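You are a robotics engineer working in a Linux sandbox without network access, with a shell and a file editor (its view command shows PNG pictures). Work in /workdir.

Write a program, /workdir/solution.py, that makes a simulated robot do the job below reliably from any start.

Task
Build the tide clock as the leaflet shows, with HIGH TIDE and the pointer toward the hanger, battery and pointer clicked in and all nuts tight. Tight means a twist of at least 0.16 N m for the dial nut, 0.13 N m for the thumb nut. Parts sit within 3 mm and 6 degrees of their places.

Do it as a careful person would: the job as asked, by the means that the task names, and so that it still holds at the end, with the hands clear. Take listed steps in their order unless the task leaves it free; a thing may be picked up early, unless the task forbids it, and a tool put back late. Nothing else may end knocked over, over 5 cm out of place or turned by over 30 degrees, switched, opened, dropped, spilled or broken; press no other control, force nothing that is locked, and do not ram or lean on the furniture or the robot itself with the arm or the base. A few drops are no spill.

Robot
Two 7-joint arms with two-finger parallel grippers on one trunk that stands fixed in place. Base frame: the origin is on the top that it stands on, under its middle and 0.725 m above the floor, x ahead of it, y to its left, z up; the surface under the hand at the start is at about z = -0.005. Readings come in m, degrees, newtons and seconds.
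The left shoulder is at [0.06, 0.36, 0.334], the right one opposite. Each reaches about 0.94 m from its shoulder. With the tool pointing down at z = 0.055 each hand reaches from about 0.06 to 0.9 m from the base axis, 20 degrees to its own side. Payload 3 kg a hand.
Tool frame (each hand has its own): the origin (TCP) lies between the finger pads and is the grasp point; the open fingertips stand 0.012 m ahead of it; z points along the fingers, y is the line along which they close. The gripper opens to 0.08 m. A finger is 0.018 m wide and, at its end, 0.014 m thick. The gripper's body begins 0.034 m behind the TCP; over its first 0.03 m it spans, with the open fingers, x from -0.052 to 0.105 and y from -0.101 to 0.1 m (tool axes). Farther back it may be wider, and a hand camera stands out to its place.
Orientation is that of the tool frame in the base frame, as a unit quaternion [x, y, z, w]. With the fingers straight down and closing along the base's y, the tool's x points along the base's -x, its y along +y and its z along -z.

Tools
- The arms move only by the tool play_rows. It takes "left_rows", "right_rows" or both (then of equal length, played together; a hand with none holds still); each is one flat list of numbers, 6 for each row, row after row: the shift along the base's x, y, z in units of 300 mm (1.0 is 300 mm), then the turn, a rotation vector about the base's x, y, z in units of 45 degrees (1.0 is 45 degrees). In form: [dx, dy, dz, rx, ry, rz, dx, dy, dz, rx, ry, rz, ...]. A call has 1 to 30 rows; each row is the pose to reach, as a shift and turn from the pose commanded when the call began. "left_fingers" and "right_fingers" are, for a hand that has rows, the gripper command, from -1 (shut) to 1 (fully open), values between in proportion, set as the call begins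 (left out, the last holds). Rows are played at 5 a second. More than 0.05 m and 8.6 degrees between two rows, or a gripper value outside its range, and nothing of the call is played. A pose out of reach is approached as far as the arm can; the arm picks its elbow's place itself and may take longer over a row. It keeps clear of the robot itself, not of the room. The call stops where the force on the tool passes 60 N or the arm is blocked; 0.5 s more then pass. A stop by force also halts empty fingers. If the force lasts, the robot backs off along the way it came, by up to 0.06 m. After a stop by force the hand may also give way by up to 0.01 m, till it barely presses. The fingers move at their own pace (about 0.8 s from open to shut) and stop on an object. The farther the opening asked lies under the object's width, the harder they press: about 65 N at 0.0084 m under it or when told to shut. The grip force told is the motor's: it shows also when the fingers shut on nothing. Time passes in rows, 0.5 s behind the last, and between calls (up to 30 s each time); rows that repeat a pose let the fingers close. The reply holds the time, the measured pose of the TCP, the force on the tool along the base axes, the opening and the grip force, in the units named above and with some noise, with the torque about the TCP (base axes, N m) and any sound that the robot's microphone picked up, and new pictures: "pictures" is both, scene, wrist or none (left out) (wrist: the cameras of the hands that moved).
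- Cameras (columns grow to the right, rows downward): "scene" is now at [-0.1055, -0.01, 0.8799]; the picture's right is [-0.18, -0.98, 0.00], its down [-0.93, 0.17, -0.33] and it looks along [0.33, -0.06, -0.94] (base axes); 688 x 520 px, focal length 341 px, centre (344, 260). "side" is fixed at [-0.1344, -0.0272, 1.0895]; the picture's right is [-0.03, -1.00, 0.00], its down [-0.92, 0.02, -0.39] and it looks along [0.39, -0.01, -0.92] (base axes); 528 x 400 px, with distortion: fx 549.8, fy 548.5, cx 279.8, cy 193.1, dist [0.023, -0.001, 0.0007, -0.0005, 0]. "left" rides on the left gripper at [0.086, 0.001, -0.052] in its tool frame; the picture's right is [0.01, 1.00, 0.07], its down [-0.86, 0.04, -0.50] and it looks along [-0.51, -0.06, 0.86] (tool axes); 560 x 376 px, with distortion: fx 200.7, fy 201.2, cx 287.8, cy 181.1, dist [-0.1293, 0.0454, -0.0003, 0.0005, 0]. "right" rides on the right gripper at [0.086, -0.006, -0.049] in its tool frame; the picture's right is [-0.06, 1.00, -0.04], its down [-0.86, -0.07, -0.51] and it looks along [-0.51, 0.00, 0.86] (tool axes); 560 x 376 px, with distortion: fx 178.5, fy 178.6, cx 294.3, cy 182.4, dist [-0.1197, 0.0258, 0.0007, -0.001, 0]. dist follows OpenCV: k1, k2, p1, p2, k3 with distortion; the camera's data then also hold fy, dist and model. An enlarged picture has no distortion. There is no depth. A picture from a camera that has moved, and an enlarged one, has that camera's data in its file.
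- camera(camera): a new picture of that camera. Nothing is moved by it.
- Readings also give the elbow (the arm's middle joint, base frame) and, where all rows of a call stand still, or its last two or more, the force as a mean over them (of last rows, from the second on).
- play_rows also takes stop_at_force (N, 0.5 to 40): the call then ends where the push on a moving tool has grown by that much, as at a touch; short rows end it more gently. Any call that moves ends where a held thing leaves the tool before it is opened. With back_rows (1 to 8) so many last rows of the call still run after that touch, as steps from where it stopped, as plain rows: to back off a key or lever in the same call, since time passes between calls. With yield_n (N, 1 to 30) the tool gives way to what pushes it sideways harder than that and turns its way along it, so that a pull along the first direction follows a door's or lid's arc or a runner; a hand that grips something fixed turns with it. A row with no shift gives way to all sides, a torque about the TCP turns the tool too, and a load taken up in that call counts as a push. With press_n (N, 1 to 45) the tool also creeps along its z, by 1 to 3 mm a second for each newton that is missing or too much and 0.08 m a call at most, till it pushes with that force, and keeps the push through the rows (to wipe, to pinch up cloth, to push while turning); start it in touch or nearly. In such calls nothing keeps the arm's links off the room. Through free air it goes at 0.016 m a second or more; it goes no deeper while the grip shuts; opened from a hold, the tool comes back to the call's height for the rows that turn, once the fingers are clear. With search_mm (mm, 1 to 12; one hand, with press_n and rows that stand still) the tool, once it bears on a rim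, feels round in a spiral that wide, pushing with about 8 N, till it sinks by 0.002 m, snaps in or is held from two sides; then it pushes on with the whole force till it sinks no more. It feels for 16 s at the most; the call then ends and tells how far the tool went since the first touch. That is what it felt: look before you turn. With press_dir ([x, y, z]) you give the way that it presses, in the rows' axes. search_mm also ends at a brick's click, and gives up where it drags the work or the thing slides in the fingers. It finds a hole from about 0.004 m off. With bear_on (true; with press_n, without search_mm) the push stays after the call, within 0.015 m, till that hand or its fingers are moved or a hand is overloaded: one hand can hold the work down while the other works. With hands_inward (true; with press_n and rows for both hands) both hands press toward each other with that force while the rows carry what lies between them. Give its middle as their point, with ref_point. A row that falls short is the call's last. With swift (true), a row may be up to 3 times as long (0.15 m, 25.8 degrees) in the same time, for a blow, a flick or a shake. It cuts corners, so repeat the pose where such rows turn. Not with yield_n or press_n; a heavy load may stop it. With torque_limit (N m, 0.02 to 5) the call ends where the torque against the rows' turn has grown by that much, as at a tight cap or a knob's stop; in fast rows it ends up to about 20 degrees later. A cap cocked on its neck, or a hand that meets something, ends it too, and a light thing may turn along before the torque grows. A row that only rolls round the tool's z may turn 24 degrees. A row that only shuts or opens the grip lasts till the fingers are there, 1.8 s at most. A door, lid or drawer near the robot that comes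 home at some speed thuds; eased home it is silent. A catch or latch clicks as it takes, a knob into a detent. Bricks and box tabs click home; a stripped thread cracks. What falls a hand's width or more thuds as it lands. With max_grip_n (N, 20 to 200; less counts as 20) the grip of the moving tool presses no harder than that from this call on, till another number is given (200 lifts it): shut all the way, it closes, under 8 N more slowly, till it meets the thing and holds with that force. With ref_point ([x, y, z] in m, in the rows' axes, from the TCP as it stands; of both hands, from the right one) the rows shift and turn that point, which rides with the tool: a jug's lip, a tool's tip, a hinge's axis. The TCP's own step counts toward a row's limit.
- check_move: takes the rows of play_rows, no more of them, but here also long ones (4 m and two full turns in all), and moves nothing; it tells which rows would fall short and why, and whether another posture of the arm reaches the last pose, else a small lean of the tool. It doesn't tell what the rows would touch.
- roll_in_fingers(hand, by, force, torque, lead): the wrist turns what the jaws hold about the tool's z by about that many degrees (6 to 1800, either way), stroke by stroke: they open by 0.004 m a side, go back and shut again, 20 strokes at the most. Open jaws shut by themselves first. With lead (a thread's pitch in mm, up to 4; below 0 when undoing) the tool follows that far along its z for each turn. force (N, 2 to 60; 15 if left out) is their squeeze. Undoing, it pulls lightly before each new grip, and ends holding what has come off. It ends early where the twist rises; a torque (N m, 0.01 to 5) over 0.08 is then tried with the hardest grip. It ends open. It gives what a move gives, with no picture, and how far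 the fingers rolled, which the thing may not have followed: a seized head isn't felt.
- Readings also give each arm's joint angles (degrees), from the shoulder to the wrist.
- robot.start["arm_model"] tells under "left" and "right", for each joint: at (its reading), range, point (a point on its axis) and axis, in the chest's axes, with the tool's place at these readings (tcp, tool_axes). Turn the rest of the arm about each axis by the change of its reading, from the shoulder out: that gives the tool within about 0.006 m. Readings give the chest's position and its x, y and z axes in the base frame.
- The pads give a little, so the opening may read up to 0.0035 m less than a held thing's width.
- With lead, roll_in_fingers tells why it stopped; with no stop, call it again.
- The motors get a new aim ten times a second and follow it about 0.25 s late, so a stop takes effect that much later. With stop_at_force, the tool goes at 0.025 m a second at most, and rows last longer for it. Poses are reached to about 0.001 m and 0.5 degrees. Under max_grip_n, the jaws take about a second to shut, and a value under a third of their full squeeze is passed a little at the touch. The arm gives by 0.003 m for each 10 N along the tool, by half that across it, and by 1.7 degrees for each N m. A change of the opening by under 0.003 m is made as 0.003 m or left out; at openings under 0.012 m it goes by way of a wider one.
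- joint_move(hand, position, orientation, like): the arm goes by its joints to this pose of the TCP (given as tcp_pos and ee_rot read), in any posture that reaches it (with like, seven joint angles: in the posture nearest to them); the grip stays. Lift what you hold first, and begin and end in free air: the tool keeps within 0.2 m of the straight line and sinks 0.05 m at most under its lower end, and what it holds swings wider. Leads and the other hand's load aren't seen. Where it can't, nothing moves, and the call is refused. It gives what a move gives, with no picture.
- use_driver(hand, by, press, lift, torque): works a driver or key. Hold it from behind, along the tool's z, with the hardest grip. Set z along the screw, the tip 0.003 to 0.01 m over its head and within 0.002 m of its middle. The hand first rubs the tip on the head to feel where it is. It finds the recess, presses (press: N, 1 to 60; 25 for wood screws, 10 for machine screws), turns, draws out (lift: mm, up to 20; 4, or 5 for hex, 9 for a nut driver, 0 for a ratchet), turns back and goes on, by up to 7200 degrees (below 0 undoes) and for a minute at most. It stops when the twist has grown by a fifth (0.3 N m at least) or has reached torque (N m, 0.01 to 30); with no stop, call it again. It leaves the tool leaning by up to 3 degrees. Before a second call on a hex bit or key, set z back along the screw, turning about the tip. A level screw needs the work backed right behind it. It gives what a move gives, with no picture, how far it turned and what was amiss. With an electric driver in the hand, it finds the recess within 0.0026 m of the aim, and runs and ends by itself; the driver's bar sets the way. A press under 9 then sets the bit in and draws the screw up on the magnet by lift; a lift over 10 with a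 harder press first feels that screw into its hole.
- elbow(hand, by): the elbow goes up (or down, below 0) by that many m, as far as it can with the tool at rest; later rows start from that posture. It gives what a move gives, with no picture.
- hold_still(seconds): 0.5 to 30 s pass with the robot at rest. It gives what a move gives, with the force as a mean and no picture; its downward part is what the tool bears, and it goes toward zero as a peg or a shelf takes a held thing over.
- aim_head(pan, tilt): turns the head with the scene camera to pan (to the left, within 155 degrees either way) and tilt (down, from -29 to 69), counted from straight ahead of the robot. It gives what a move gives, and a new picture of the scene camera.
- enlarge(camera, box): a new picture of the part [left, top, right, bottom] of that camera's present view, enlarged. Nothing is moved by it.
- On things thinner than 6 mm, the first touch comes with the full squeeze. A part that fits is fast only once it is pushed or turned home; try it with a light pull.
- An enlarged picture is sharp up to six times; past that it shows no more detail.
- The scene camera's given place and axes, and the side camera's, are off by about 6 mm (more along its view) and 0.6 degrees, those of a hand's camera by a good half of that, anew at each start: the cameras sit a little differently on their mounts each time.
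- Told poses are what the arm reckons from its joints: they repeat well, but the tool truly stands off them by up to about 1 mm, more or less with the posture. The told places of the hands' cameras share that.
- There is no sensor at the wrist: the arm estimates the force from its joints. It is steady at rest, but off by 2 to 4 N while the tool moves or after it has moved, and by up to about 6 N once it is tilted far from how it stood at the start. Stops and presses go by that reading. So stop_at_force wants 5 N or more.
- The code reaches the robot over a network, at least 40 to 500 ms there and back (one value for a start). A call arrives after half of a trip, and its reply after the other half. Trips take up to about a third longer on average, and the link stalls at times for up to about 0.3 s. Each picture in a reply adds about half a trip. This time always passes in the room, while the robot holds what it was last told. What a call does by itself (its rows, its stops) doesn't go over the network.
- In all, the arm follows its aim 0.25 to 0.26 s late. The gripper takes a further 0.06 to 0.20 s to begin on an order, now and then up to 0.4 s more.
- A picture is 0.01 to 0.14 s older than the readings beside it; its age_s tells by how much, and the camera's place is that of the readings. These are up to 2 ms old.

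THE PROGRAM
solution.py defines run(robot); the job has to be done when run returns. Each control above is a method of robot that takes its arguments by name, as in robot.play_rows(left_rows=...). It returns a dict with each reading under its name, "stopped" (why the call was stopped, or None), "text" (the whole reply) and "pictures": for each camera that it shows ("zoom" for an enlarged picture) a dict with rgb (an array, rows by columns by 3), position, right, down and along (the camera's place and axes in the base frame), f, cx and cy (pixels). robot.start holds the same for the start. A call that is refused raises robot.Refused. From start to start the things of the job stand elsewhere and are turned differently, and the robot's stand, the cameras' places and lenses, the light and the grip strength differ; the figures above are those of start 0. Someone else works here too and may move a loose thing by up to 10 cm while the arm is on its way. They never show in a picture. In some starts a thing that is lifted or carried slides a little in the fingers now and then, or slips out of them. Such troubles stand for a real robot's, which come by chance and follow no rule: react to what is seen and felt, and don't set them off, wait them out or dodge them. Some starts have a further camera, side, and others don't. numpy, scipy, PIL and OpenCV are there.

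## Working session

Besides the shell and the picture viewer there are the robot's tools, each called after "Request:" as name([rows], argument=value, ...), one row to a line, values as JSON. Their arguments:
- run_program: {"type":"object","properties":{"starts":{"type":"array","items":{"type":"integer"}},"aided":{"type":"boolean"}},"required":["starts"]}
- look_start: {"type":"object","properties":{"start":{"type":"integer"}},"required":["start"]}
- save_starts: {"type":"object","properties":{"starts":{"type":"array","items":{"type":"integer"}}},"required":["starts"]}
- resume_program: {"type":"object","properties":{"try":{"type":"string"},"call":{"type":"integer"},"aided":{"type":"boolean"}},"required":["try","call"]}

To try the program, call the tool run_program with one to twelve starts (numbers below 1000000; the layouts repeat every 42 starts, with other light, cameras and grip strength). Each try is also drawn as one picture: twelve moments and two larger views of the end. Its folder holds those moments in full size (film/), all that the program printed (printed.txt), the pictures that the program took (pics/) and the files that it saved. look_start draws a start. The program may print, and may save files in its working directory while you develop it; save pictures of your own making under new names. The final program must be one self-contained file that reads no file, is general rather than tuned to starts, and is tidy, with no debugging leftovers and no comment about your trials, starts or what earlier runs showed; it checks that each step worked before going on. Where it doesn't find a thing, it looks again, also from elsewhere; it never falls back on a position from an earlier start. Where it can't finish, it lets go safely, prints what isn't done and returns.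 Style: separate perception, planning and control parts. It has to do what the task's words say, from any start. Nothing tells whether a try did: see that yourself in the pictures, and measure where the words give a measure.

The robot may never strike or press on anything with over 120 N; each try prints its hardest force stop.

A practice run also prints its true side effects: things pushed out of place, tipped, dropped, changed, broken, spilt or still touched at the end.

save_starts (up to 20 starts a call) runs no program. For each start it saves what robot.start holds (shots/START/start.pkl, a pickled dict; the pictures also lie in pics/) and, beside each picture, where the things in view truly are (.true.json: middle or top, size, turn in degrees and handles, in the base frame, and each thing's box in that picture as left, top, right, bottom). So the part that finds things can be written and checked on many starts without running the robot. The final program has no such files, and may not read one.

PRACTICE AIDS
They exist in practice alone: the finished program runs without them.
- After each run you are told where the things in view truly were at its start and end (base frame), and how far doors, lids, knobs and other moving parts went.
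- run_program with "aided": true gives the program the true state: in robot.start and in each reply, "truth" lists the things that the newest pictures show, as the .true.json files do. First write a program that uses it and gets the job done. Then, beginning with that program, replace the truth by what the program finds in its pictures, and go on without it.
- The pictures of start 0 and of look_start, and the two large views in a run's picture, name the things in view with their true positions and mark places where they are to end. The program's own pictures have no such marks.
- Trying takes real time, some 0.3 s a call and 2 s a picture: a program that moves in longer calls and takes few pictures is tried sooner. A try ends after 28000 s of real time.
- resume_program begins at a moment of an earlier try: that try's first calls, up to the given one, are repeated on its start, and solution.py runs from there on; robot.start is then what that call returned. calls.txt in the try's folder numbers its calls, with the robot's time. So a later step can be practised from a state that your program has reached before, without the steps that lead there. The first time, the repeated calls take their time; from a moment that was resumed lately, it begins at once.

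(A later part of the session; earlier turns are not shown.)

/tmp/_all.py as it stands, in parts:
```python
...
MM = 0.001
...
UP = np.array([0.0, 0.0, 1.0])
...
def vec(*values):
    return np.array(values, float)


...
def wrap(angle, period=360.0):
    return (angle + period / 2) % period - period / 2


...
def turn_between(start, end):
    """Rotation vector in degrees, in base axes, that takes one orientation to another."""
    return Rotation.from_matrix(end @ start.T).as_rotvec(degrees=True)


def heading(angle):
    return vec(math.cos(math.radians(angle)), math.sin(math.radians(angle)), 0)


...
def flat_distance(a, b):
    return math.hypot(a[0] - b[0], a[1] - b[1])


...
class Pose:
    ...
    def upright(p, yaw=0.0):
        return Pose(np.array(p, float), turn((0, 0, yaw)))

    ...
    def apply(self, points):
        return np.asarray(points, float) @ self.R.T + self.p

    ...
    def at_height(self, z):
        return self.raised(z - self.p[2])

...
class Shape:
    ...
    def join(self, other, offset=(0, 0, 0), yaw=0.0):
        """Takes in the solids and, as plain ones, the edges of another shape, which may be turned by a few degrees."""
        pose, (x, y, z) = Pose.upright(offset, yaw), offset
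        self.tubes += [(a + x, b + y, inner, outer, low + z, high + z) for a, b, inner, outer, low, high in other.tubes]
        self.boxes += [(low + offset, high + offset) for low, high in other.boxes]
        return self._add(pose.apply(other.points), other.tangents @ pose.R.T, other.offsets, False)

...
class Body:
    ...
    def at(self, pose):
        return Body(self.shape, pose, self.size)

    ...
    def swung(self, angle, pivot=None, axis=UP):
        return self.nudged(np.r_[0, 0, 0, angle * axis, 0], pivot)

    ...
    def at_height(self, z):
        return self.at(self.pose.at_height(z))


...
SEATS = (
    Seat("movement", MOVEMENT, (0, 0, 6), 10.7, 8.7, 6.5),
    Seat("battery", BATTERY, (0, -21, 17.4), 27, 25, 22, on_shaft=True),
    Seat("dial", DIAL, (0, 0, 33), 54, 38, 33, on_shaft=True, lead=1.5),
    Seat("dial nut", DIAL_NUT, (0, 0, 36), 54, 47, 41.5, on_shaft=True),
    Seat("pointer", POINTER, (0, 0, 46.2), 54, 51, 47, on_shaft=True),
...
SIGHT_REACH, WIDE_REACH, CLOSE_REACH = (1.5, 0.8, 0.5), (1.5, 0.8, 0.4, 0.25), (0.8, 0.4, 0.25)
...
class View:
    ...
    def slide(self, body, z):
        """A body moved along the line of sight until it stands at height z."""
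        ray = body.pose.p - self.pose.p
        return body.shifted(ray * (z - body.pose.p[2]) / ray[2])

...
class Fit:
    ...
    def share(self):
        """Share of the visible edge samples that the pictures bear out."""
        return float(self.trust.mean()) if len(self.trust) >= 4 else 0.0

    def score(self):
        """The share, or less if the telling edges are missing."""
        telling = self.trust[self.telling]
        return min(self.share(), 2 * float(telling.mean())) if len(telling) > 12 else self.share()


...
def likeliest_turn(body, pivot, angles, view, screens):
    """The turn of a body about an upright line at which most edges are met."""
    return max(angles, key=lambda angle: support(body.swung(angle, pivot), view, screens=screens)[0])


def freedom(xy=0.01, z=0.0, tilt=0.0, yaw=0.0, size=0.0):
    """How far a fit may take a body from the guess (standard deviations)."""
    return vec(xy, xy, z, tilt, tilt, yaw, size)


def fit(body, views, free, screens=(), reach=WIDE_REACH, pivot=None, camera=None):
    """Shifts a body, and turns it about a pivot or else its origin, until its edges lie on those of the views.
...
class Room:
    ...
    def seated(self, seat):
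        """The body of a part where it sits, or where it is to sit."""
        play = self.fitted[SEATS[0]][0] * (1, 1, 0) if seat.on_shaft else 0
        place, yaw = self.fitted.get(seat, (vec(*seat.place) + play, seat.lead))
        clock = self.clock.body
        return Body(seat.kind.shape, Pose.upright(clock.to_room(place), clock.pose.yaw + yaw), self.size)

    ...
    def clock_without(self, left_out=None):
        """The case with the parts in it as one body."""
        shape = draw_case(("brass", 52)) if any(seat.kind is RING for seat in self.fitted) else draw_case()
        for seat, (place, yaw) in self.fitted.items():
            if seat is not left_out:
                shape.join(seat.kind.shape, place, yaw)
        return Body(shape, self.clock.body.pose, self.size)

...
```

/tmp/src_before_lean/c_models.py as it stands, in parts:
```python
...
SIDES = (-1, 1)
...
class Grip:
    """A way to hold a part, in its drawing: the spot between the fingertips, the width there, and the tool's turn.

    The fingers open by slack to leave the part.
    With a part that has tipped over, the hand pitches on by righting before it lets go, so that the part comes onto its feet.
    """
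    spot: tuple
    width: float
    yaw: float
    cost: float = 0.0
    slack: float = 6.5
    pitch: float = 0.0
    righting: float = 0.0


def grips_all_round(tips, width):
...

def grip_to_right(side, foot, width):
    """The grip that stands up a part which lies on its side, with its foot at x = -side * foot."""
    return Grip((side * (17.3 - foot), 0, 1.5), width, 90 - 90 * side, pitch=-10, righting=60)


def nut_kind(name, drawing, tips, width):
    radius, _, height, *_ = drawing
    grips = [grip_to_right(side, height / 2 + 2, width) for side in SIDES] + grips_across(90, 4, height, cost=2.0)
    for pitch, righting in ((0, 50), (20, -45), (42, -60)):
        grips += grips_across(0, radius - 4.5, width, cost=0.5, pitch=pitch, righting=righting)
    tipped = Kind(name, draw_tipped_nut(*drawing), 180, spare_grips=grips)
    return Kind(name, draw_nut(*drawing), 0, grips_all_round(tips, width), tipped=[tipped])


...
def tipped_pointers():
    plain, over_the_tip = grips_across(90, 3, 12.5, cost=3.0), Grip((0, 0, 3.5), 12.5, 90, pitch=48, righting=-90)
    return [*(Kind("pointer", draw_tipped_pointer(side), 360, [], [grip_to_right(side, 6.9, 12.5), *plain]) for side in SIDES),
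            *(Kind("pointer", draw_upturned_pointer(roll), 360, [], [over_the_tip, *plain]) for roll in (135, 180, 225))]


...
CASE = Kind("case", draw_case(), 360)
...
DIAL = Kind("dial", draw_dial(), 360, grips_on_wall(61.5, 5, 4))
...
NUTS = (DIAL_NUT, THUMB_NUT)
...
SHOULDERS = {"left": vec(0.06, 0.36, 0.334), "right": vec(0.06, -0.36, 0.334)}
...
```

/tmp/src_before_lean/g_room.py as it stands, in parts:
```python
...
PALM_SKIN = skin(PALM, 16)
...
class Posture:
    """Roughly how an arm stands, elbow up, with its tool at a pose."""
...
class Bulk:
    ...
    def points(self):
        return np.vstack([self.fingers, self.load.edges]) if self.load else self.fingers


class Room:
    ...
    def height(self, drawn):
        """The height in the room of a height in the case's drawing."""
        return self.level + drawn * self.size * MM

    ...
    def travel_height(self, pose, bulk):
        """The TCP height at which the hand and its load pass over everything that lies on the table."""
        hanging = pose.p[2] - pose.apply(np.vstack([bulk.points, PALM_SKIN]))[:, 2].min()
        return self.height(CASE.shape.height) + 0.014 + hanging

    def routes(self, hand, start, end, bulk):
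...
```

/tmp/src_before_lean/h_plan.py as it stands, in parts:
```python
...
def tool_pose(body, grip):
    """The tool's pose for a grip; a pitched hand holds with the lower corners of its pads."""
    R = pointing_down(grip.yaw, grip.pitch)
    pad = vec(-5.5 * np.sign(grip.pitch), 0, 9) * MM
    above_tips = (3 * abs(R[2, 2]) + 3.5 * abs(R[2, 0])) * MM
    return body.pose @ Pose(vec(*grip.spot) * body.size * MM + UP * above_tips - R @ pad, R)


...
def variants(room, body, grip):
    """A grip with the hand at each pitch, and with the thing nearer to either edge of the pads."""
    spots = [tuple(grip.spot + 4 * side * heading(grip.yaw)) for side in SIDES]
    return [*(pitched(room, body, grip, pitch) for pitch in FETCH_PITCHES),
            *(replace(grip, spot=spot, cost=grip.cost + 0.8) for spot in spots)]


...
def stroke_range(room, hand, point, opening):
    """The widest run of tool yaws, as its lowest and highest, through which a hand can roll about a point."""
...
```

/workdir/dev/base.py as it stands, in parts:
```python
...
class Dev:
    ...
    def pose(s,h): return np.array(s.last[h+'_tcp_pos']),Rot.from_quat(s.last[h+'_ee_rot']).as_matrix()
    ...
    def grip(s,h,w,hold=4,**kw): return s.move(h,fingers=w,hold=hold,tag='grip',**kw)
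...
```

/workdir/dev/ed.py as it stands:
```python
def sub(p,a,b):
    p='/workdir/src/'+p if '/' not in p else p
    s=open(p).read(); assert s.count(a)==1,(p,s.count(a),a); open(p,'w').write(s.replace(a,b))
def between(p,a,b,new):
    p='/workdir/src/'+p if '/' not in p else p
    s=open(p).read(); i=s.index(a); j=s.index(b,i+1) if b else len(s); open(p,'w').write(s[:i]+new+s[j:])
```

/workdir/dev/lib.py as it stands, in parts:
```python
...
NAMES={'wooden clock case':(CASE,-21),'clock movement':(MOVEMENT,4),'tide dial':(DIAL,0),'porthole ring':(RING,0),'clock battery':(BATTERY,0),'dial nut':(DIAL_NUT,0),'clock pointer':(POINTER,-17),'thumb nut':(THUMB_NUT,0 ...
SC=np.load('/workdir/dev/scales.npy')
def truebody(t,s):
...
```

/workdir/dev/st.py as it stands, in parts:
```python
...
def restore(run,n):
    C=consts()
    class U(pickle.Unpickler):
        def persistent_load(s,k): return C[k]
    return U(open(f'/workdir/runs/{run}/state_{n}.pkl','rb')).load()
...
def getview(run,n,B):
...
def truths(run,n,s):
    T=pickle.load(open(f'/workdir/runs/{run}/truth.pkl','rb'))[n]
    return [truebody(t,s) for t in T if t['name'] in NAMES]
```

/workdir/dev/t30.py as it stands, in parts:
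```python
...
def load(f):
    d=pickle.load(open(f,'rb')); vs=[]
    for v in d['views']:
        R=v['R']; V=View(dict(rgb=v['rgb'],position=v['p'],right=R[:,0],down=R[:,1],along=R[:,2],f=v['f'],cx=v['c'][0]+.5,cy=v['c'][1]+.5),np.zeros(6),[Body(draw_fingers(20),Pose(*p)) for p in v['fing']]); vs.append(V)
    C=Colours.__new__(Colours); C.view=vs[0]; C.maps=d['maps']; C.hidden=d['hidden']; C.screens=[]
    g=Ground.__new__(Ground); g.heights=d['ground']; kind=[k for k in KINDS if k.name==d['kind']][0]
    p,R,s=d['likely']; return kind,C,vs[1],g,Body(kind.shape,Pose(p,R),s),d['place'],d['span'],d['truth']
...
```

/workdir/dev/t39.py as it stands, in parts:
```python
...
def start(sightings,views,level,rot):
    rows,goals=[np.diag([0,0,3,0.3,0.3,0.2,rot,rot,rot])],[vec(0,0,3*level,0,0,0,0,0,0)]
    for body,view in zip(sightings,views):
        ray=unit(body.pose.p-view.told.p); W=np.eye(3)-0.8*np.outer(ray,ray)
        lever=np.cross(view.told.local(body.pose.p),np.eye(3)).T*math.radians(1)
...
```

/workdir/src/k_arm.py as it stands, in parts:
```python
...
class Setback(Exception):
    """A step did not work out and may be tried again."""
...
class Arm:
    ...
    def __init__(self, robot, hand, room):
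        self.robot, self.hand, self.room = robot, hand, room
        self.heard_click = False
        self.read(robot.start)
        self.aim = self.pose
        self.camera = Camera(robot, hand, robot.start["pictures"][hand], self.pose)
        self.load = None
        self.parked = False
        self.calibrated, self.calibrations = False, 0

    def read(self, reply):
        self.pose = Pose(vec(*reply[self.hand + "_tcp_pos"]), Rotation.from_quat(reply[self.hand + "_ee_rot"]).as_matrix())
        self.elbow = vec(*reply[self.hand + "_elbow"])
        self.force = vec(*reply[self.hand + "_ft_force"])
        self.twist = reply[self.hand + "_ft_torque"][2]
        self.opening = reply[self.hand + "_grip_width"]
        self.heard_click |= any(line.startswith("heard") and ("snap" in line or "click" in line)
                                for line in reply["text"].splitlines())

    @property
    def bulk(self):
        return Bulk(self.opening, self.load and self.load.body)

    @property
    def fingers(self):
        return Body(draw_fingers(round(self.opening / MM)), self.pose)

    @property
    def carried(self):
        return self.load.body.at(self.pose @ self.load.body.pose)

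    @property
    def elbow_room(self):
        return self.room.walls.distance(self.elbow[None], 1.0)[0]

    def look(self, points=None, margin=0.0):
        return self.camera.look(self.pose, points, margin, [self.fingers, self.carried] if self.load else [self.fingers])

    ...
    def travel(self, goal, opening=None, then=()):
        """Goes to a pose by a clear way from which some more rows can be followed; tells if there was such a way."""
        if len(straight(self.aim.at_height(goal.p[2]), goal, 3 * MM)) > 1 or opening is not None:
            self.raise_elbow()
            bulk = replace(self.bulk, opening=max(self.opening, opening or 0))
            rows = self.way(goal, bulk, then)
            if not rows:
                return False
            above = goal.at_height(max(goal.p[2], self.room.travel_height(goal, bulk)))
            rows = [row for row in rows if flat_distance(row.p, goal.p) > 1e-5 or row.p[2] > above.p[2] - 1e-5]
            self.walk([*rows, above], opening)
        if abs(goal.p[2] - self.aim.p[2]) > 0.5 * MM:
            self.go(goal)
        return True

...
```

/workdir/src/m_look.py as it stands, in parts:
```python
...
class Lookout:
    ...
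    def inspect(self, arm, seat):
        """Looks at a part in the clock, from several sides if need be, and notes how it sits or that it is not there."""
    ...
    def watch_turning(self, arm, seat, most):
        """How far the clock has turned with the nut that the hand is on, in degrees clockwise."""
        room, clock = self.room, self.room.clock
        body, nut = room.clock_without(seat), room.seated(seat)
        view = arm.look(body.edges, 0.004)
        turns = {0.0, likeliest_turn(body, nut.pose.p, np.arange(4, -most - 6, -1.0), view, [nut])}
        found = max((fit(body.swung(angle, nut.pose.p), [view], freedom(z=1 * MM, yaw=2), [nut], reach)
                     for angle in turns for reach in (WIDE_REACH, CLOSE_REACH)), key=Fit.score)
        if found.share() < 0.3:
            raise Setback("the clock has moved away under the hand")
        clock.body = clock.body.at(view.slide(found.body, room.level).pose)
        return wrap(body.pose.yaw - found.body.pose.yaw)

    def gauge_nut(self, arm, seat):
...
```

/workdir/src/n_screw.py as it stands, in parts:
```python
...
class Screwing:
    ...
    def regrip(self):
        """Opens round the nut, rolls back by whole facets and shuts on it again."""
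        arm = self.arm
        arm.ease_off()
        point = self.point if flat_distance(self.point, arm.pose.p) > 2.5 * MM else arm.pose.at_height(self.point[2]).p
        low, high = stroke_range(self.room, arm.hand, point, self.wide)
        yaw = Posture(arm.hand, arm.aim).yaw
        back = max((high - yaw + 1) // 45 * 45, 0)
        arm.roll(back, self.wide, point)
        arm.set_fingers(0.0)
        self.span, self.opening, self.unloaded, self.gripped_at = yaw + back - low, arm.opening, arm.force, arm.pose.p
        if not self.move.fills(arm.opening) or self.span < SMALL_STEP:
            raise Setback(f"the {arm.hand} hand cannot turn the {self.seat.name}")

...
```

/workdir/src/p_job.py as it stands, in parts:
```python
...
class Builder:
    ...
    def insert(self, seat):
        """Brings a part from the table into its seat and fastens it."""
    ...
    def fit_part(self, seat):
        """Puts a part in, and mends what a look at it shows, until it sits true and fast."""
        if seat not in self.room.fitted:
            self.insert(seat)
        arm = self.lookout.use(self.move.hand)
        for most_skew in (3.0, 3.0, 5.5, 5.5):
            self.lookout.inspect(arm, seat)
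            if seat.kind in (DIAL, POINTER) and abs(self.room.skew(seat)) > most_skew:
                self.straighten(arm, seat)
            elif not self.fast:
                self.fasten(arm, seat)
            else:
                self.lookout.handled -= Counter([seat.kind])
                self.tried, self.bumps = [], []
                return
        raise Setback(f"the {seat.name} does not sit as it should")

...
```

```bash
cd /workdir && cat > /tmp/e.py <<'E'
import sys; sys.path.insert(0,'/workdir/dev')
from ed import *
sub('src/k_arm.py','''            rows = [row for row in rows if flat_distance(row.p, goal.p) > 1e-5 or row.p[2] > above.p[2] - 1e-5]
''','''            while rows and flat_distance(rows[-1].p, goal.p) < 1e-5 and rows[-1].p[2] < above.p[2] + 1e-5:
                if np.linalg.norm(turn_between(rows[-1].R, goal.R)) > 0.1:
                    break
                rows.pop()
''')
sub('src/k_arm.py','''            while rows and flat_distance(rows[-1].p, goal.p) < 1e-5 and rows[-1].p[2] < above.p[2] + 1e-5:
                if np.linalg.norm(turn_between(rows[-1].R, goal.R)) > 0.1:
                    break
                rows.pop()
''','''            while rows and flat_distance(rows[-1].p, goal.p) < 1e-5 and rows[-1].p[2] < above.p[2] - 1e-5:
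                rows.pop()
''')
sub('src/k_arm.py','''        self.force = vec(*reply[self.hand + "_ft_force"])
''','''        self.wrist_angle = reply[self.hand + "_joint angles"][-1]
        self.force = vec(*reply[self.hand + "_ft_force"])
''')
sub('src/k_arm.py','''    def look(self, points=None, margin=0.0):
        return self.camera''','''    @property
    def roll_limits(self):
        """The least and the greatest roll, anticlockwise from above, that the wrist still allows."""
        ends = vec(*self.robot.start["arm_model"][self.hand]["range"][-1]) + (8, -8)
        return sorted((ends - self.wrist_angle) * np.sign(SHOULDERS[self.hand][1]))

    def look(self, points=None, margin=0.0):
        return self.camera''')
sub('src/n_screw.py','''        low, high = stroke_range(self.room, arm.hand, point, self.wide)
        yaw = Posture(arm.hand, arm.aim).yaw
        back = max((high - yaw + 1) // 45 * 45, 0)
''','''        rolls = vec(*stroke_range(self.room, arm.hand, point, self.wide)) - Posture(arm.hand, arm.aim).yaw
        low, high = np.clip(rolls, *arm.roll_limits)
        back = max((high + 1) // 45 * 45, 0)
''')
sub('src/n_screw.py','yaw + back - low, arm.opening','back - low, arm.opening')
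sub('src/g_room.py','''        """The TCP height at which the hand and its load pass over everything that lies on the table."""
        hanging = pose.p[2] - pose.apply(np.vstack([bulk.points, PALM_SKIN]))[:, 2].min()
        return self.height(CASE.shape.height) + 0.014 + hanging
''','''        """The TCP height at which the hand passes over everything on the table, even if its load swings in the fingers."""
        hanging = pose.p[2] - pose.apply(np.vstack([bulk.points, PALM_SKIN]))[:, 2].min()
        return self.height(CASE.shape.height) + hanging + max(0.014, 0.6 * np.abs(bulk.points[:, 0]).max())
''')
sub('src/c_models.py','''    The fingers open by slack to leave the part.
''','''    The fingers stand aside from that spot along their width, and open by slack to leave the part.
''')
sub('src/c_models.py','''    righting: float = 0.0
''','''    righting: float = 0.0
    aside: float = 0.0
''')
sub('src/c_models.py','''def grip_to_right(side, foot, width):
    """The grip that stands up a part which lies on its side, with its foot at x = -side * foot."""
    return Grip((side * (17.3 - foot), 0, 1.5), width, 90 - 90 * side, pitch=-10, righting=60)
''','''def grip_to_right(side, depth, width):
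    """The grip that stands up a part which lies with its top toward x = side; the pads reach a depth past its middle."""
    return Grip((-side * depth, 0, 1.5), width, 90 - 90 * side, pitch=-10, righting=60, aside=14.5)
''')
sub('src/c_models.py','grip_to_right(side, height / 2 + 2, width)','grip_to_right(side, height / 2 - 0.8, width)')
sub('src/c_models.py','grip_to_right(side, 6.9, 12.5)','grip_to_right(side, 2.9, 12.5)')
sub('src/h_plan.py','''    return body.pose @ Pose(vec(*grip.spot) * body.size * MM + UP * above_tips - R @ pad, R)
''','''    spot = (vec(*grip.spot) * body.size + grip.aside * heading(grip.yaw)) * MM
    return body.pose @ Pose(spot + UP * above_tips - R @ pad, R)
''')
sub('src/h_plan.py','''    spots = [tuple(grip.spot + 4 * side * heading(grip.yaw)) for side in SIDES]
''','')
sub('src/h_plan.py','''replace(grip, spot=spot, cost=grip.cost + 0.8) for spot in spots)''','''replace(grip, aside=grip.aside + 4 * side, cost=grip.cost + 0.8) for side in SIDES)''')
sub('src/m_look.py','''        found = max((fit(body.swung(angle, nut.pose.p), [view], freedom(z=1 * MM, yaw=2), [nut], reach)
                     for angle in turns for reach in (WIDE_REACH, CLOSE_REACH)), key=Fit.score)
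        if found.share() < 0.3:
            raise Setback("the clock has moved away under the hand")
        clock.body = clock.body.at(view.slide(found.body, room.level).pose)
        return wrap(body.pose.yaw - found.body.pose.yaw)
''','''        found = max((fit(body.swung(angle, nut.pose.p), [view], freedom(z=1 * MM, tilt=0.3, yaw=2), [nut], reach)
                     for angle in turns for reach in (WIDE_REACH, CLOSE_REACH)), key=Fit.score)
        if found.share() < 0.3:
            raise Setback("the clock has moved away under the hand")
        seen = view.slide(found.body, room.level).pose
        middle = seen.apply(UP * (nut.pose.p[2] - room.level))
        clock.body = clock.body.at(Pose.upright(middle, seen.yaw).at_height(room.level))
        return wrap(body.pose.yaw - seen.yaw)
''')
sub('src/p_job.py','''            self.lookout.inspect(arm, seat)
            if seat.kind in (DIAL''','''            followed = self.room.clock.body.pose.yaw
            self.lookout.inspect(arm, seat)
            if seat.kind in NUTS and abs(wrap(self.room.clock.body.pose.yaw - followed)) > 6:
                self.fast = False  # the clock only seemed to turn along with the nut
            if seat.kind in (DIAL''')
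E
python /tmp/e.py; grep -n "grip.spot\|\.spot\b" src/*.py; python - <<'E'
import pickle,glob
s=pickle.load(open(glob.glob('/workdir/shots/*/start.pkl')[0],'rb')); print(list(s))
E
for a in "053_start116 1055 1064" "053_start119 538 546" "051_start71 766 774"; do W=140 ./lf $a | grep -v ">>"; done
```

```text
src/h_plan.py:14:    spot = (vec(*grip.spot) * body.size + grip.aside * heading(grip.yaw)) * MM
src/h_plan.py:22:    return replace(grip, spot=(*grip.spot[:2], grip.spot[2] + round(float(np.clip(short / (body.size * MM), 0, 3)), 1)))
src/p_job.py:83:        height = max(thing.body.top + 0.004 - thing.body.to_room(move.grip.spot)[2], 0.016)
src/p_job.py:108:        arm.load = Thing(thing.kind, held.shifted(held.to_room(self.move.grip.spot) * (0, -1, 0)))
['stopped', 'text', 'clock', 'left_tcp_pos', 'left_ee_rot', 'left_ft_force', 'left_ft_torque', 'left_grip_width', 'left_grasp_force', 'left_joint angles', 'left_elbow', 'right_tcp_pos', 'right_ee_rot', 'right_ft_force', 'right_ft_torque', 'right_grip_width', 'right_grasp_force', 'right_joint angles', 'right_elbow', 'chest position', 'chest axes', 'head pan, tilt', 'pictures', 'arm_model']
1055 1128   . l 1 [387.3 -145.6 61.2] F [2.3 1.9 16.1] Tz 0.15 w19.1 
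1056 1128   watch_turning case [389.8 -214.2 -6.1] yaw-87.3 d [0.4 -0.6 -0.6] sc0.16 n474 ERR[11.7 0.9 -0.1] y10.7
1056 1128   watch_turning case [389.8 -214.2 -6.0] yaw-87.3 d [0.5 -0.6 -0.6] sc0.16 n474 ERR[11.8 0.9 -0.0] y10.7
1056 1128   watch_turning case [378.7 -214.3 -5.2] yaw-96.0 d [-0.9 -1.0 0.2] sc0.35 n390 ERR[0.7 0.7 0.8] y2.0
1056 1128   watch_turning case [379.7 -213.8 -5.5] yaw-96.7 d [0.1 -0.5 -0.1] sc0.30 n399 ERR[1.7 1.2 0.5] y1.3
1056 1128   = watch_turning 8.84
1057 1129   . l 1 [387.4 -145.6 61.2] F [0.5 1.6 2.0] Tz 0.16 w19.1 
1058 1130   . l 1 [387.4 -145.6 61.2] F [0.5 1.4 2.5] Tz 0.31 w19.1 
1059 1132   . l 5 [386.9 -145.2 65.8] F [-0.2 2.5 -1.4] Tz -0.01 w29.2 
1060 1133   . l 1 [387.3 -145.5 65.8] F [0.9 1.8 -0.9] Tz 0.06 w19.1 
1061 1135   . l 5 [388.5 -147.2 64.9] F [-2.6 8.8 16.6] Tz 0.16 w19.1 
1062 1135   . l 1 [388.8 -148.2 64.1] F [1.5 2.1 11.9] Tz 0.09 w19.1 
1063 1135   watch_turning case [377.8 -215.2 -5.4] yaw-96.7 d [-1.1 -0.7 0.0] sc0.18 n381 ERR[9.9 -0.7 0.6] y11.3
1063 1135   watch_turning case [378.4 -214.1 -5.5] yaw-95.6 d [-0.4 0.4 -0.1] sc0.16 n380 ERR[10.6 0.3 0.5] y12.4
1063 1135   watch_turning case [369.7 -214.0 -5.9] yaw-102.7 d [0.4 -1.2 -0.4] sc0.24 n394 ERR[1.9 0.5 0.1] y5.3
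1063 1135   watch_turning case [369.1 -212.5 -5.1] yaw-105.0 d [-0.1 0.3 0.4] sc0.23 n395 ERR[1.3 2.0 0.9] y3.0
1063 1135   = watch_turning None
1063 1135   = tighten None
1063 1135 PRINT Setback: the clock has moved away under the hand
1064 1137   . l 1 [388.8 -148.2 64.1] F [1.0 2.0 0.9] Tz 0.16 w19.1 
538  717   . l 1 [275.6 10.9 75.6] F [-3.5 1.4 6.9] Tz -0.01 w18.3 
538  717   landed at 58.78 off [-0.5 -0.2 5.7]
539  718   . l 1 [275.1 10.7 75.6] F [-0.1 -0.9 1.3] Tz 0.0 w18.3 
540  720   . l 4 [275.1 10.7 75.6] F [-1.7 -0.4 1.5] Tz 0.07 w29.3 
541  721   . l 1 [273.9 10.8 75.4] F [-1.0 -0.2 0.1] Tz 0.05 w18.3 
542  721   gauge_nut case [308.6 71.0 -0.8] yaw-118.1 d [-0.1 -0.7 0.0] sc0.42 n138 ERR[-0.0 -0.7 0.2] y-0.1
542  721   gauge_nut thumb nut [276.5 10.8 56.7] yaw-118.1 d [0.0 0.0 0.4] sc0.38 n67 ERR[0.5 -1.2 0.7]
542  721   = gauge_nut 5.14
543  722   . l 1 [274.4 10.3 75.3] F [-2.0 2.8 6.0] Tz 0.02 w18.3 
544  725   . l 7 [275.4 9.9 75.3] F [1.9 0.3 5.5] Tz -0.16 w18.3 
545  725   watch_turning case [308.8 71.2 -1.0] yaw-118.1 d [0.1 -0.5 -0.2] sc0.20 n323 ERR[1.0 2.2 -0.0] y0.9
545  725   watch_turning case [309.2 72.6 -0.5] yaw-119.7 d [0.4 0.9 0.3] sc0.23 n328 ERR[1.4 3.6 0.5] y-0.7
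545  725   = watch_turning None
545  725   = run_stroke None gap 5.71
545  725 PRINT Setback: the clock has moved away under the hand
546  727   . l 1 [274.8 9.9 75.2] F [-0.9 0.7 1.4] Tz -0.19 w18.3 
766  862   watch_turning case [194.1 100.8 -5.7] yaw-76.1 d [0.1 -2.5 -0.2] sc0.57 n416 ERR[0.5 -2.0 0.3] y-1.1
766  862   watch_turning case [193.9 101.7 -5.3] yaw-75.8 d [-0.2 -1.6 0.2] sc0.53 n417 ERR[0.3 -1.1 0.7] y-0.8
766  862   watch_turning case [194.1 100.8 -5.7] yaw-76.1 d [1.2 -2.3 -0.2] sc0.57 n416 ERR[0.5 -2.0 0.3] y-1.1
766  862   watch_turning case [193.7 102.0 -5.2] yaw-76.7 d [0.8 -1.1 0.3] sc0.53 n416 ERR[0.1 -0.8 0.8] y-1.7
766  862   = watch_turning 0.22
767  864   . r 1 [176.9 166.6 65.1] F [-2.1 -0.6 -1.6] Tz 0.09 w18.2 
768  868   . r 15 [176.6 167.0 65.2] F [-1.0 -2.1 -2.5] Tz -0.05 w28.1 
769  869   . r 1 [176.4 167.1 65.2] F [-1.3 -1.8 -2.6] Tz -0.05 w18.2 
770  869   gauge_nut case [192.3 101.5 -5.5] yaw-76.1 d [-1.7 0.5 0.0] sc0.55 n118 ERR[-1.3 -1.3 0.5] y-1.1
770  869   gauge_nut thumb nut [176.4 165.6 48.3] yaw-76.1 d [0.0 0.0 -0.5] sc0.35 n68 ERR[-0.6 -1.4 0.3]
770  869   = gauge_nut 3.07
771  870   . r 2 [176.4 167.1 65.2] F [-1.7 -4.1 2.3] Tz -0.06 w18.2 
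772  872   . r 7 [177.2 166.9 64.6] F [-0.1 -4.0 2.0] Tz 0.08 w18.2 
773  872   watch_turning case [194.0 101.3 -5.4] yaw-75.9 d [0.1 0.3 0.0] sc0.23 n351 ERR[0.5 -1.8 0.6] y0.1
773  872   watch_turning case [194.3 100.7 -6.2] yaw-75.9 d [0.3 -0.3 -0.7] sc0.28 n348 ERR[0.7 -2.4 -0.2] y0.1
773  872   = watch_turning None
773  872   = run_stroke None gap 2.61
773  872 PRINT Setback: the clock has moved away under the hand
774  874   . r 1 [177.2 166.9 64.6] F [0.4 -2.9 -1.1] Tz 0.08 w18.2 
```

```bash
cd /workdir && cat > /tmp/e.py <<'E'
import sys; sys.path.insert(0,'/workdir/dev')
from ed import *
sub('src/k_arm.py','''        ends = vec(*self.robot.start["arm_model"][self.hand]["range"][-1]) + (8, -8)
        return sorted((ends - self.wrist_angle)''','''        return sorted((self.wrist_range + (8, -8) - self.wrist_angle)''')
sub('src/k_arm.py','''        self.heard_click = False
        self.read(robot.start)
''','''        self.wrist_range = vec(*robot.start["arm_model"][hand]["range"][-1])
        self.heard_click = False
        self.read(robot.start)
''')
E
python /tmp/e.py; cd dev; cat > t50.py <<'E'
from st import *
for run,n,k,most in (('053_start116',1056,7,10),('053_start116',1063,7,10),('053_start119',545,6,150),('051_start71',773,7,150),('053_start113',260,3,110),('053_start113',269,3,110),('053_start113',279,3,10),('053_start115',741,7,150),('053_start115',743,7,150)):
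    st=max(int(f.split('_')[-1][:-4]) for f in glob.glob(f'/workdir/runs/{run}/state_*') if int(f.split('_')[-1][:-4])<=n)
    B=restore(run,st)[0]; room=B.room; seat=SEATS[k]
    if run.endswith('113'): B=restore(run,293)[0]; room=B.room
    v=getview(run,n,B)
    T=[t for t in truths(run,n,room.size) if t is not None]; T=[t[1] if isinstance(t,tuple) else t for t in T]
    T=[t for t in T if t.shape is CASE.shape][0]
    room.clock.body=room.clock.body.at(T.pose.at_height(room.level))
    body, nut = room.clock_without(seat), room.seated(seat)
    turns = {0.0, likeliest_turn(body, nut.pose.p, np.arange(4, -most - 6, -1.0), v, [nut])}
    o=[]
    for tilt in (0,0.3,0.6,1.0):
        f = max((fit(body.swung(angle, nut.pose.p), [v], freedom(z=1 * MM, tilt=tilt, yaw=2), [nut], reach)
                     for angle in turns for reach in (WIDE_REACH, CLOSE_REACH)), key=Fit.score)
        o.append('%.2f/%.2f t%.1f y%.1f'%(f.score(),f.share(),f.body.pose.tilt,wrap(f.body.pose.yaw-body.pose.yaw)))
    print(run,n,[float(t) for t in turns],' | '.join(o))
E
python t50.py
```

```text
053_start116 1056 [0.0] 0.54/0.54 t0.0 y0.6 | 0.54/0.54 t0.2 y0.6 | 0.54/0.54 t0.2 y0.6 | 0.54/0.54 t0.2 y0.6
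053_start116 1063 [0.0, 1.0] 0.61/0.61 t0.0 y0.8 | 0.65/0.65 t0.5 y0.4 | 0.65/0.65 t0.6 y0.2 | 0.65/0.65 t0.6 y0.2
053_start119 545 [0.0] 0.58/0.58 t0.0 y0.8 | 0.63/0.63 t0.6 y0.6 | 0.64/0.64 t0.7 y0.6 | 0.64/0.64 t0.8 y0.6
051_start71 773 [0.0] 0.66/0.66 t0.0 y0.1 | 0.66/0.66 t0.1 y0.1 | 0.66/0.66 t0.1 y0.1 | 0.66/0.66 t0.1 y0.1
053_start113 260 [0.0, -1.0] 0.33/0.33 t0.0 y-0.9 | 0.34/0.34 t0.4 y-1.0 | 0.41/0.41 t1.1 y-1.0 | 0.42/0.42 t1.3 y-0.9
053_start113 269 [0.0, -7.0] 0.47/0.47 t0.0 y-1.9 | 0.47/0.47 t0.1 y-1.9 | 0.46/0.46 t0.3 y-1.9 | 0.45/0.45 t0.8 y-1.9
053_start113 279 [0.0, -3.0] 0.28/0.28 t0.0 y-3.4 | 0.29/0.29 t0.2 y-3.3 | 0.29/0.29 t0.6 y-3.4 | 0.29/0.29 t0.8 y-3.4
053_start115 741 [0.0] 0.69/0.69 t0.0 y0.4 | 0.69/0.69 t0.1 y0.4 | 0.69/0.69 t0.1 y0.4 | 0.69/0.69 t0.1 y0.4
053_start115 743 [0.0] 0.58/0.58 t0.0 y-0.4 | 0.64/0.64 t0.5 y-0.9 | 0.64/0.64 t0.6 y-0.9 | 0.64/0.64 t0.6 y-0.9
```

```bash
cd /workdir; wc -l src/*.py; grep -n "def watch_turning" -A48 src/*.py | cut -d- -f3- | head -80
```

```text
   110 src/a_head.py
   193 src/b_shape.py
   355 src/c_models.py
   208 src/d_fit.py
   242 src/e_spot.py
    92 src/f_perch.py
   262 src/g_room.py
   241 src/h_plan.py
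   276 src/k_arm.py
   347 src/m_look.py
   108 src/n_screw.py
   312 src/p_job.py
  2746 total
src/m_look.py:322:    def watch_turning(self, arm, seat, most):
        """How far the clock has turned with the nut that the hand is on, in degrees clockwise."""
        room, clock = self.room, self.room.clock
        body, nut = room.clock_without(seat), room.seated(seat)
        view = arm.look(body.edges, 0.004)
        turns = {0.0, likeliest_turn(body, nut.pose.p, np.arange(4, -most - 6, -1.0), view, [nut])}
        found = max((fit(body.swung(angle, nut.pose.p), [view], freedom(z=1 * MM, tilt=0.3, yaw=2), [nut], reach)
                     for angle in turns for reach in (WIDE_REACH, CLOSE_REACH)), key=Fit.score)
        if found.share() < 0.3:
            raise Setback("the clock has moved away under the hand")
        seen = view.slide(found.body, room.level).pose
        middle = seen.apply(UP * (nut.pose.p[2] - room.level))
        clock.body = clock.body.at(Pose.upright(middle, seen.yaw).at_height(room.level))
        return wrap(body.pose.yaw - seen.yaw)

    def gauge_nut(self, arm, seat):
        """How far the nut between the fingers seems to stand above its seat."""
        room = self.room
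        nut, known = room.seated(seat), room.clock_without(seat)
        view = arm.look(nut.edges, 0.016)
        clock = fit(known, [view], freedom(xy=1 * MM), [nut], CLOSE_REACH).body
        guesses = [nut.shifted(clock.pose.p - known.pose.p + UP * rise) for rise in vec(0, -1, 1) * MM]
        found = best_fit(guesses, [view], freedom(xy=0.0, z=1 * MM), [clock], reach=(0.5, 0.3, 0.2))
        return room.gap(seat) + found.body.pose.p[2] - nut.pose.p[2]
```

```bash
cd /workdir; cat src/d_fit.py; cat dev/t50.py
```

```text
# ======================================================================================
# Perception: fitting a model's edges to pictures
# ======================================================================================

# How far edges are looked for, in mm, round by round.
SIGHT_REACH, WIDE_REACH, CLOSE_REACH = (1.5, 0.8, 0.5), (1.5, 0.8, 0.4, 0.25), (0.8, 0.4, 0.25)
# A camera's error is its shift and turn on its mount, and then the lean of its carrier about the base's x and y.
NO_ERROR, LIKELY_ERROR = np.zeros(8), vec(0.004, 0.004, 0.006, 0.4, 0.4, 0.4, 0.3, 0.3)


def camera_pose(picture):
    axes = np.c_[picture["right"], picture["down"], picture["along"]]
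    return Pose(vec(*picture["position"]), Rotation.from_matrix(axes).as_matrix())


class View:
    """An undistorted picture with its camera.

    The camera rides on a carrier, and stands off its told place by an error; screens are bodies that ride before its lens.
    """

    def __init__(self, picture, error=NO_ERROR, carrier=ORIGIN, screens=()):
        self.carrier, self.screens = carrier, screens
        self.rgb = np.ascontiguousarray(picture["rgb"])
        self.told = camera_pose(picture)
        self.focal = float(picture["f"])
        self.centre = vec(picture["cx"], picture["cy"]) - 0.5
        self.smooth = cv2.GaussianBlur(self.rgb.astype(np.float32), (0, 0), 0.8)
        self.correct(error)

    def correct(self, error):
        mounted = self.told @ Pose(error[:3], turn(error[3:6]))
        self.pose = Pose(self.carrier.p, turn((*error[6:], 0))) @ mounted.shifted(-self.carrier.p)

    def project(self, points):
        local = self.pose.local(points)
        return local[..., :2] / np.maximum(local[..., 2:], 1e-3) * self.focal + self.centre

    def pixels_per_metre(self, points):
        return self.focal / np.maximum(self.pose.local(points)[..., 2], 1e-3)

    def shows(self, pixels, border=2):
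        rows, columns = self.rgb.shape[:2]
        return ((pixels[..., 0] >= border) & (pixels[..., 0] < columns - 1 - border)
                & (pixels[..., 1] >= border) & (pixels[..., 1] < rows - 1 - border))

    def sample(self, pixels):
        grid = pixels.reshape(len(pixels), -1, 2).astype(np.float32)
        colours = cv2.remap(self.smooth, grid, None, cv2.INTER_LINEAR, borderMode=cv2.BORDER_REPLICATE)
        return colours.reshape(pixels.shape[:-1] + (3,))

    def slide(self, body, z):
        """A body moved along the line of sight until it stands at height z."""
        ray = body.pose.p - self.pose.p
        return body.shifted(ray * (z - body.pose.p[2]) / ray[2])

    def sees(self, points, bodies):
        """Which points lie in the picture and behind none of the bodies."""
        free = self.shows(self.project(points))
        for body in (*self.screens, *bodies):
            free &= ~body.shape.hides(body.to_drawing(points), body.to_drawing(self.pose.p))
        return free


def contrast(before, after):
    """Step between two colours against their brightness; a change of hue counts more than a shadow."""
    step = after - before
    grey = step.mean(axis=-1)
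    tint = step - grey[..., None]
    return np.sqrt(grey ** 2 + 2.0 * (tint ** 2).sum(axis=-1)), (before + after).mean(axis=-1) / 2 + 30.0


class Trace:
    """The visible edge samples of a body in one view."""

    def __init__(self, body, view, screens):
        self.view = view
        drawn = body.shape.outline(body.to_drawing(view.pose.p))
        room = body.to_room(drawn)
        self.index = np.flatnonzero(view.sees(room, [body, *screens]))
        self.drawn, room = drawn[self.index], room[self.index]
        self.pixels = view.project(room)
        ahead = room + body.shape.tangents[self.index] @ body.pose.R.T * 1e-4
        self.along = unit(view.project(ahead) - self.pixels)
        self.across = self.along[:, ::-1] * (1, -1)
        self.density = view.pixels_per_metre(room)

    def shift(self, body):
        """How far each sample moves across its edge, in pixels, with the body at another place."""
        return ((self.view.project(body.to_room(self.drawn)) - self.pixels) * self.across).sum(axis=1)

    def support(self, pixels, width):
        """Mean evidence of edges for each set of sample places in pixels (sets by samples by 2)."""
        def strength(direction):
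            step, level = contrast(self.view.sample(pixels - direction * width),
                                   self.view.sample(pixels + direction * width))
            return step / level
        evidence = np.maximum(strength(self.across) - strength(self.along), 0)
        return (evidence / (evidence + 0.12) * self.view.shows(pixels)).mean(axis=1)

    def nearest_edges(self, reach):
        """Offset in pixels from each sample to its likeliest edge within reach, and the trust in it."""
        spread = np.maximum(reach * self.density, 1.0)[:, None]
        half = int(min(2.5 * spread.max(), 45)) + 3
        steps = np.arange(-half, half + 1)
        line = self.pixels[:, None] + self.across[:, None] * steps[:, None]
        profile = np.mean([self.view.sample(line + self.along[:, None] * k) for k in (-3, -1.5, 0, 1.5, 3)], axis=0)
        slope, level = contrast(profile[:, :-2], profile[:, 2:])
        left, middle, right = slope[:, :-2], slope[:, 1:-1], slope[:, 2:]
        peak = (middle >= left) & (middle > right) & self.view.shows(line[:, 2:-2])
        place = steps[2:-2] + 0.5 * (right - left) / np.maximum(2 * middle - left - right, 1e-6) * peak
        strength = (middle / level[:, 1:-1]) ** 2
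        clear = peak * strength / (strength + 0.07 ** 2)
        trust = clear * np.exp(-0.5 * (place / spread) ** 2)
        best = (np.arange(len(trust)), (trust * strength ** 0.15).argmax(axis=1))
        return place[best], trust[best]


@dataclass
class Fit:
    body: Body
    camera_error: np.ndarray
    telling: np.ndarray
    trust: np.ndarray

    def share(self):
        """Share of the visible edge samples that the pictures bear out."""
        return float(self.trust.mean()) if len(self.trust) >= 4 else 0.0

    def score(self):
        """The share, or less if the telling edges are missing."""
        telling = self.trust[self.telling]
        return min(self.share(), 2 * float(telling.mean())) if len(telling) > 12 else self.share()


def support(body, view, shifts=np.zeros((1, 3)), blur=0.8 * MM, screens=()):
    """The evidence in a view for the edges of a body, give or take a blur, after each of some shifts."""
    trace = Trace(body, view, screens)
    if len(trace.index) < 8:
        return np.zeros(len(shifts))
    return trace.support(view.project(body.to_room(trace.drawn) + shifts[:, None]), max(1.5, blur * trace.density.mean()))


def search(body, view, span, turns=(0,), screens=(), cells=10):
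    """The place within span in the level plane, and among some turns, where most edges are met."""
    shifts = patch(np.zeros(3), span, span / cells)
    best, found = 0.0, body
    for turned in map(body.swung, turns):
        evidence = support(turned, view, shifts, 0.8 * span / cells, screens)
        if evidence.max() > best:
            best, found = evidence.max(), turned.shifted(shifts[evidence.argmax()])
    return found


def likeliest_turn(body, pivot, angles, view, screens):
    """The turn of a body about an upright line at which most edges are met."""
    return max(angles, key=lambda angle: support(body.swung(angle, pivot), view, screens=screens)[0])


def freedom(xy=0.01, z=0.0, tilt=0.0, yaw=0.0, size=0.0):
    """How far a fit may take a body from the guess (standard deviations)."""
    return vec(xy, xy, z, tilt, tilt, yaw, size)


def fit(body, views, free, screens=(), reach=WIDE_REACH, pivot=None, camera=None):
    """Shifts a body, and turns it about a pivot or else its origin, until its edges lie on those of the views.

    camera, as (error, freedom), lets the error shared by the views be solved along with it.
    """
    error, camera_free = camera or (NO_ERROR, NO_ERROR)
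    sigma = np.r_[free, camera_free]
    active = np.flatnonzero(sigma)
    state = np.zeros(len(sigma))

    def placed(at):
        if camera:
            for view in views:
                view.correct(error + at[7:])
        return body.nudged(at, pivot)

    for radius in np.repeat(reach, 2) * MM:
        now = placed(state)
        traces = [t for t in (Trace(now, view, screens) for view in views) if len(t.index)]
        if not traces:
            return Fit(now, error, np.zeros(0, bool), np.zeros(0))
        offset, trust = map(np.concatenate, zip(*(t.nearest_edges(radius) for t in traces)))
        noise = np.concatenate([np.maximum(radius * t.density, 1.0) for t in traces])
        slopes = []
        for k in active:
            probe = placed(state + np.diag(sigma)[k] * 0.01)
            slopes.append(np.concatenate([t.shift(probe) for t in traces]) / 0.01)
        slopes = np.array(slopes).T
        step = np.zeros(len(active))
        for _ in range(4):
            weight = trust / (noise ** 2 + 4 * (offset - slopes @ step) ** 2)
            step = np.linalg.solve(slopes.T @ (slopes * weight[:, None]) + np.eye(len(active)),
                                   slopes.T @ (weight * offset) - state[active] / sigma[active])
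        state[active] += step * sigma[active]
    telling = np.concatenate([body.shape.telling[t.index] for t in traces])
    return Fit(placed(state), error + state[7:], telling, trust)


def best_fit(guesses, *args, bias=0.0, **options):
    """The best of the fits that begin at some guesses; that of the first guess counts for bias more."""
    fits = [fit(guess, *args, **options) for guess in guesses]
    return max(fits, key=lambda found: found.score() + bias * (found is fits[0]))


from st import *
for run,n,k,most in (('053_start116',1056,7,10),('053_start116',1063,7,10),('053_start119',545,6,150),('051_start71',773,7,150),('053_start113',260,3,110),('053_start113',269,3,110),('053_start113',279,3,10),('053_start115',741,7,150),('053_start115',743,7,150)):
    st=max(int(f.split('_')[-1][:-4]) for f in glob.glob(f'/workdir/runs/{run}/state_*') if int(f.split('_')[-1][:-4])<=n)
    B=restore(run,st)[0]; room=B.room; seat=SEATS[k]
    if run.endswith('113'): B=restore(run,293)[0]; room=B.room
    v=getview(run,n,B)
    T=[t for t in truths(run,n,room.size) if t is not None]; T=[t[1] if isinstance(t,tuple) else t for t in T]
    T=[t for t in T if t.shape is CASE.shape][0]
    room.clock.body=room.clock.body.at(T.pose.at_height(room.level))
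    body, nut = room.clock_without(seat), room.seated(seat)
    turns = {0.0, likeliest_turn(body, nut.pose.p, np.arange(4, -most - 6, -1.0), v, [nut])}
    o=[]
    for tilt in (0,0.3,0.6,1.0):
        f = max((fit(body.swung(angle, nut.pose.p), [v], freedom(z=1 * MM, tilt=tilt, yaw=2), [nut], reach)
                     for angle in turns for reach in (WIDE_REACH, CLOSE_REACH)), key=Fit.score)
        o.append('%.2f/%.2f t%.1f y%.1f'%(f.score(),f.share(),f.body.pose.tilt,wrap(f.body.pose.yaw-body.pose.yaw)))
    print(run,n,[float(t) for t in turns],' | '.join(o))
```

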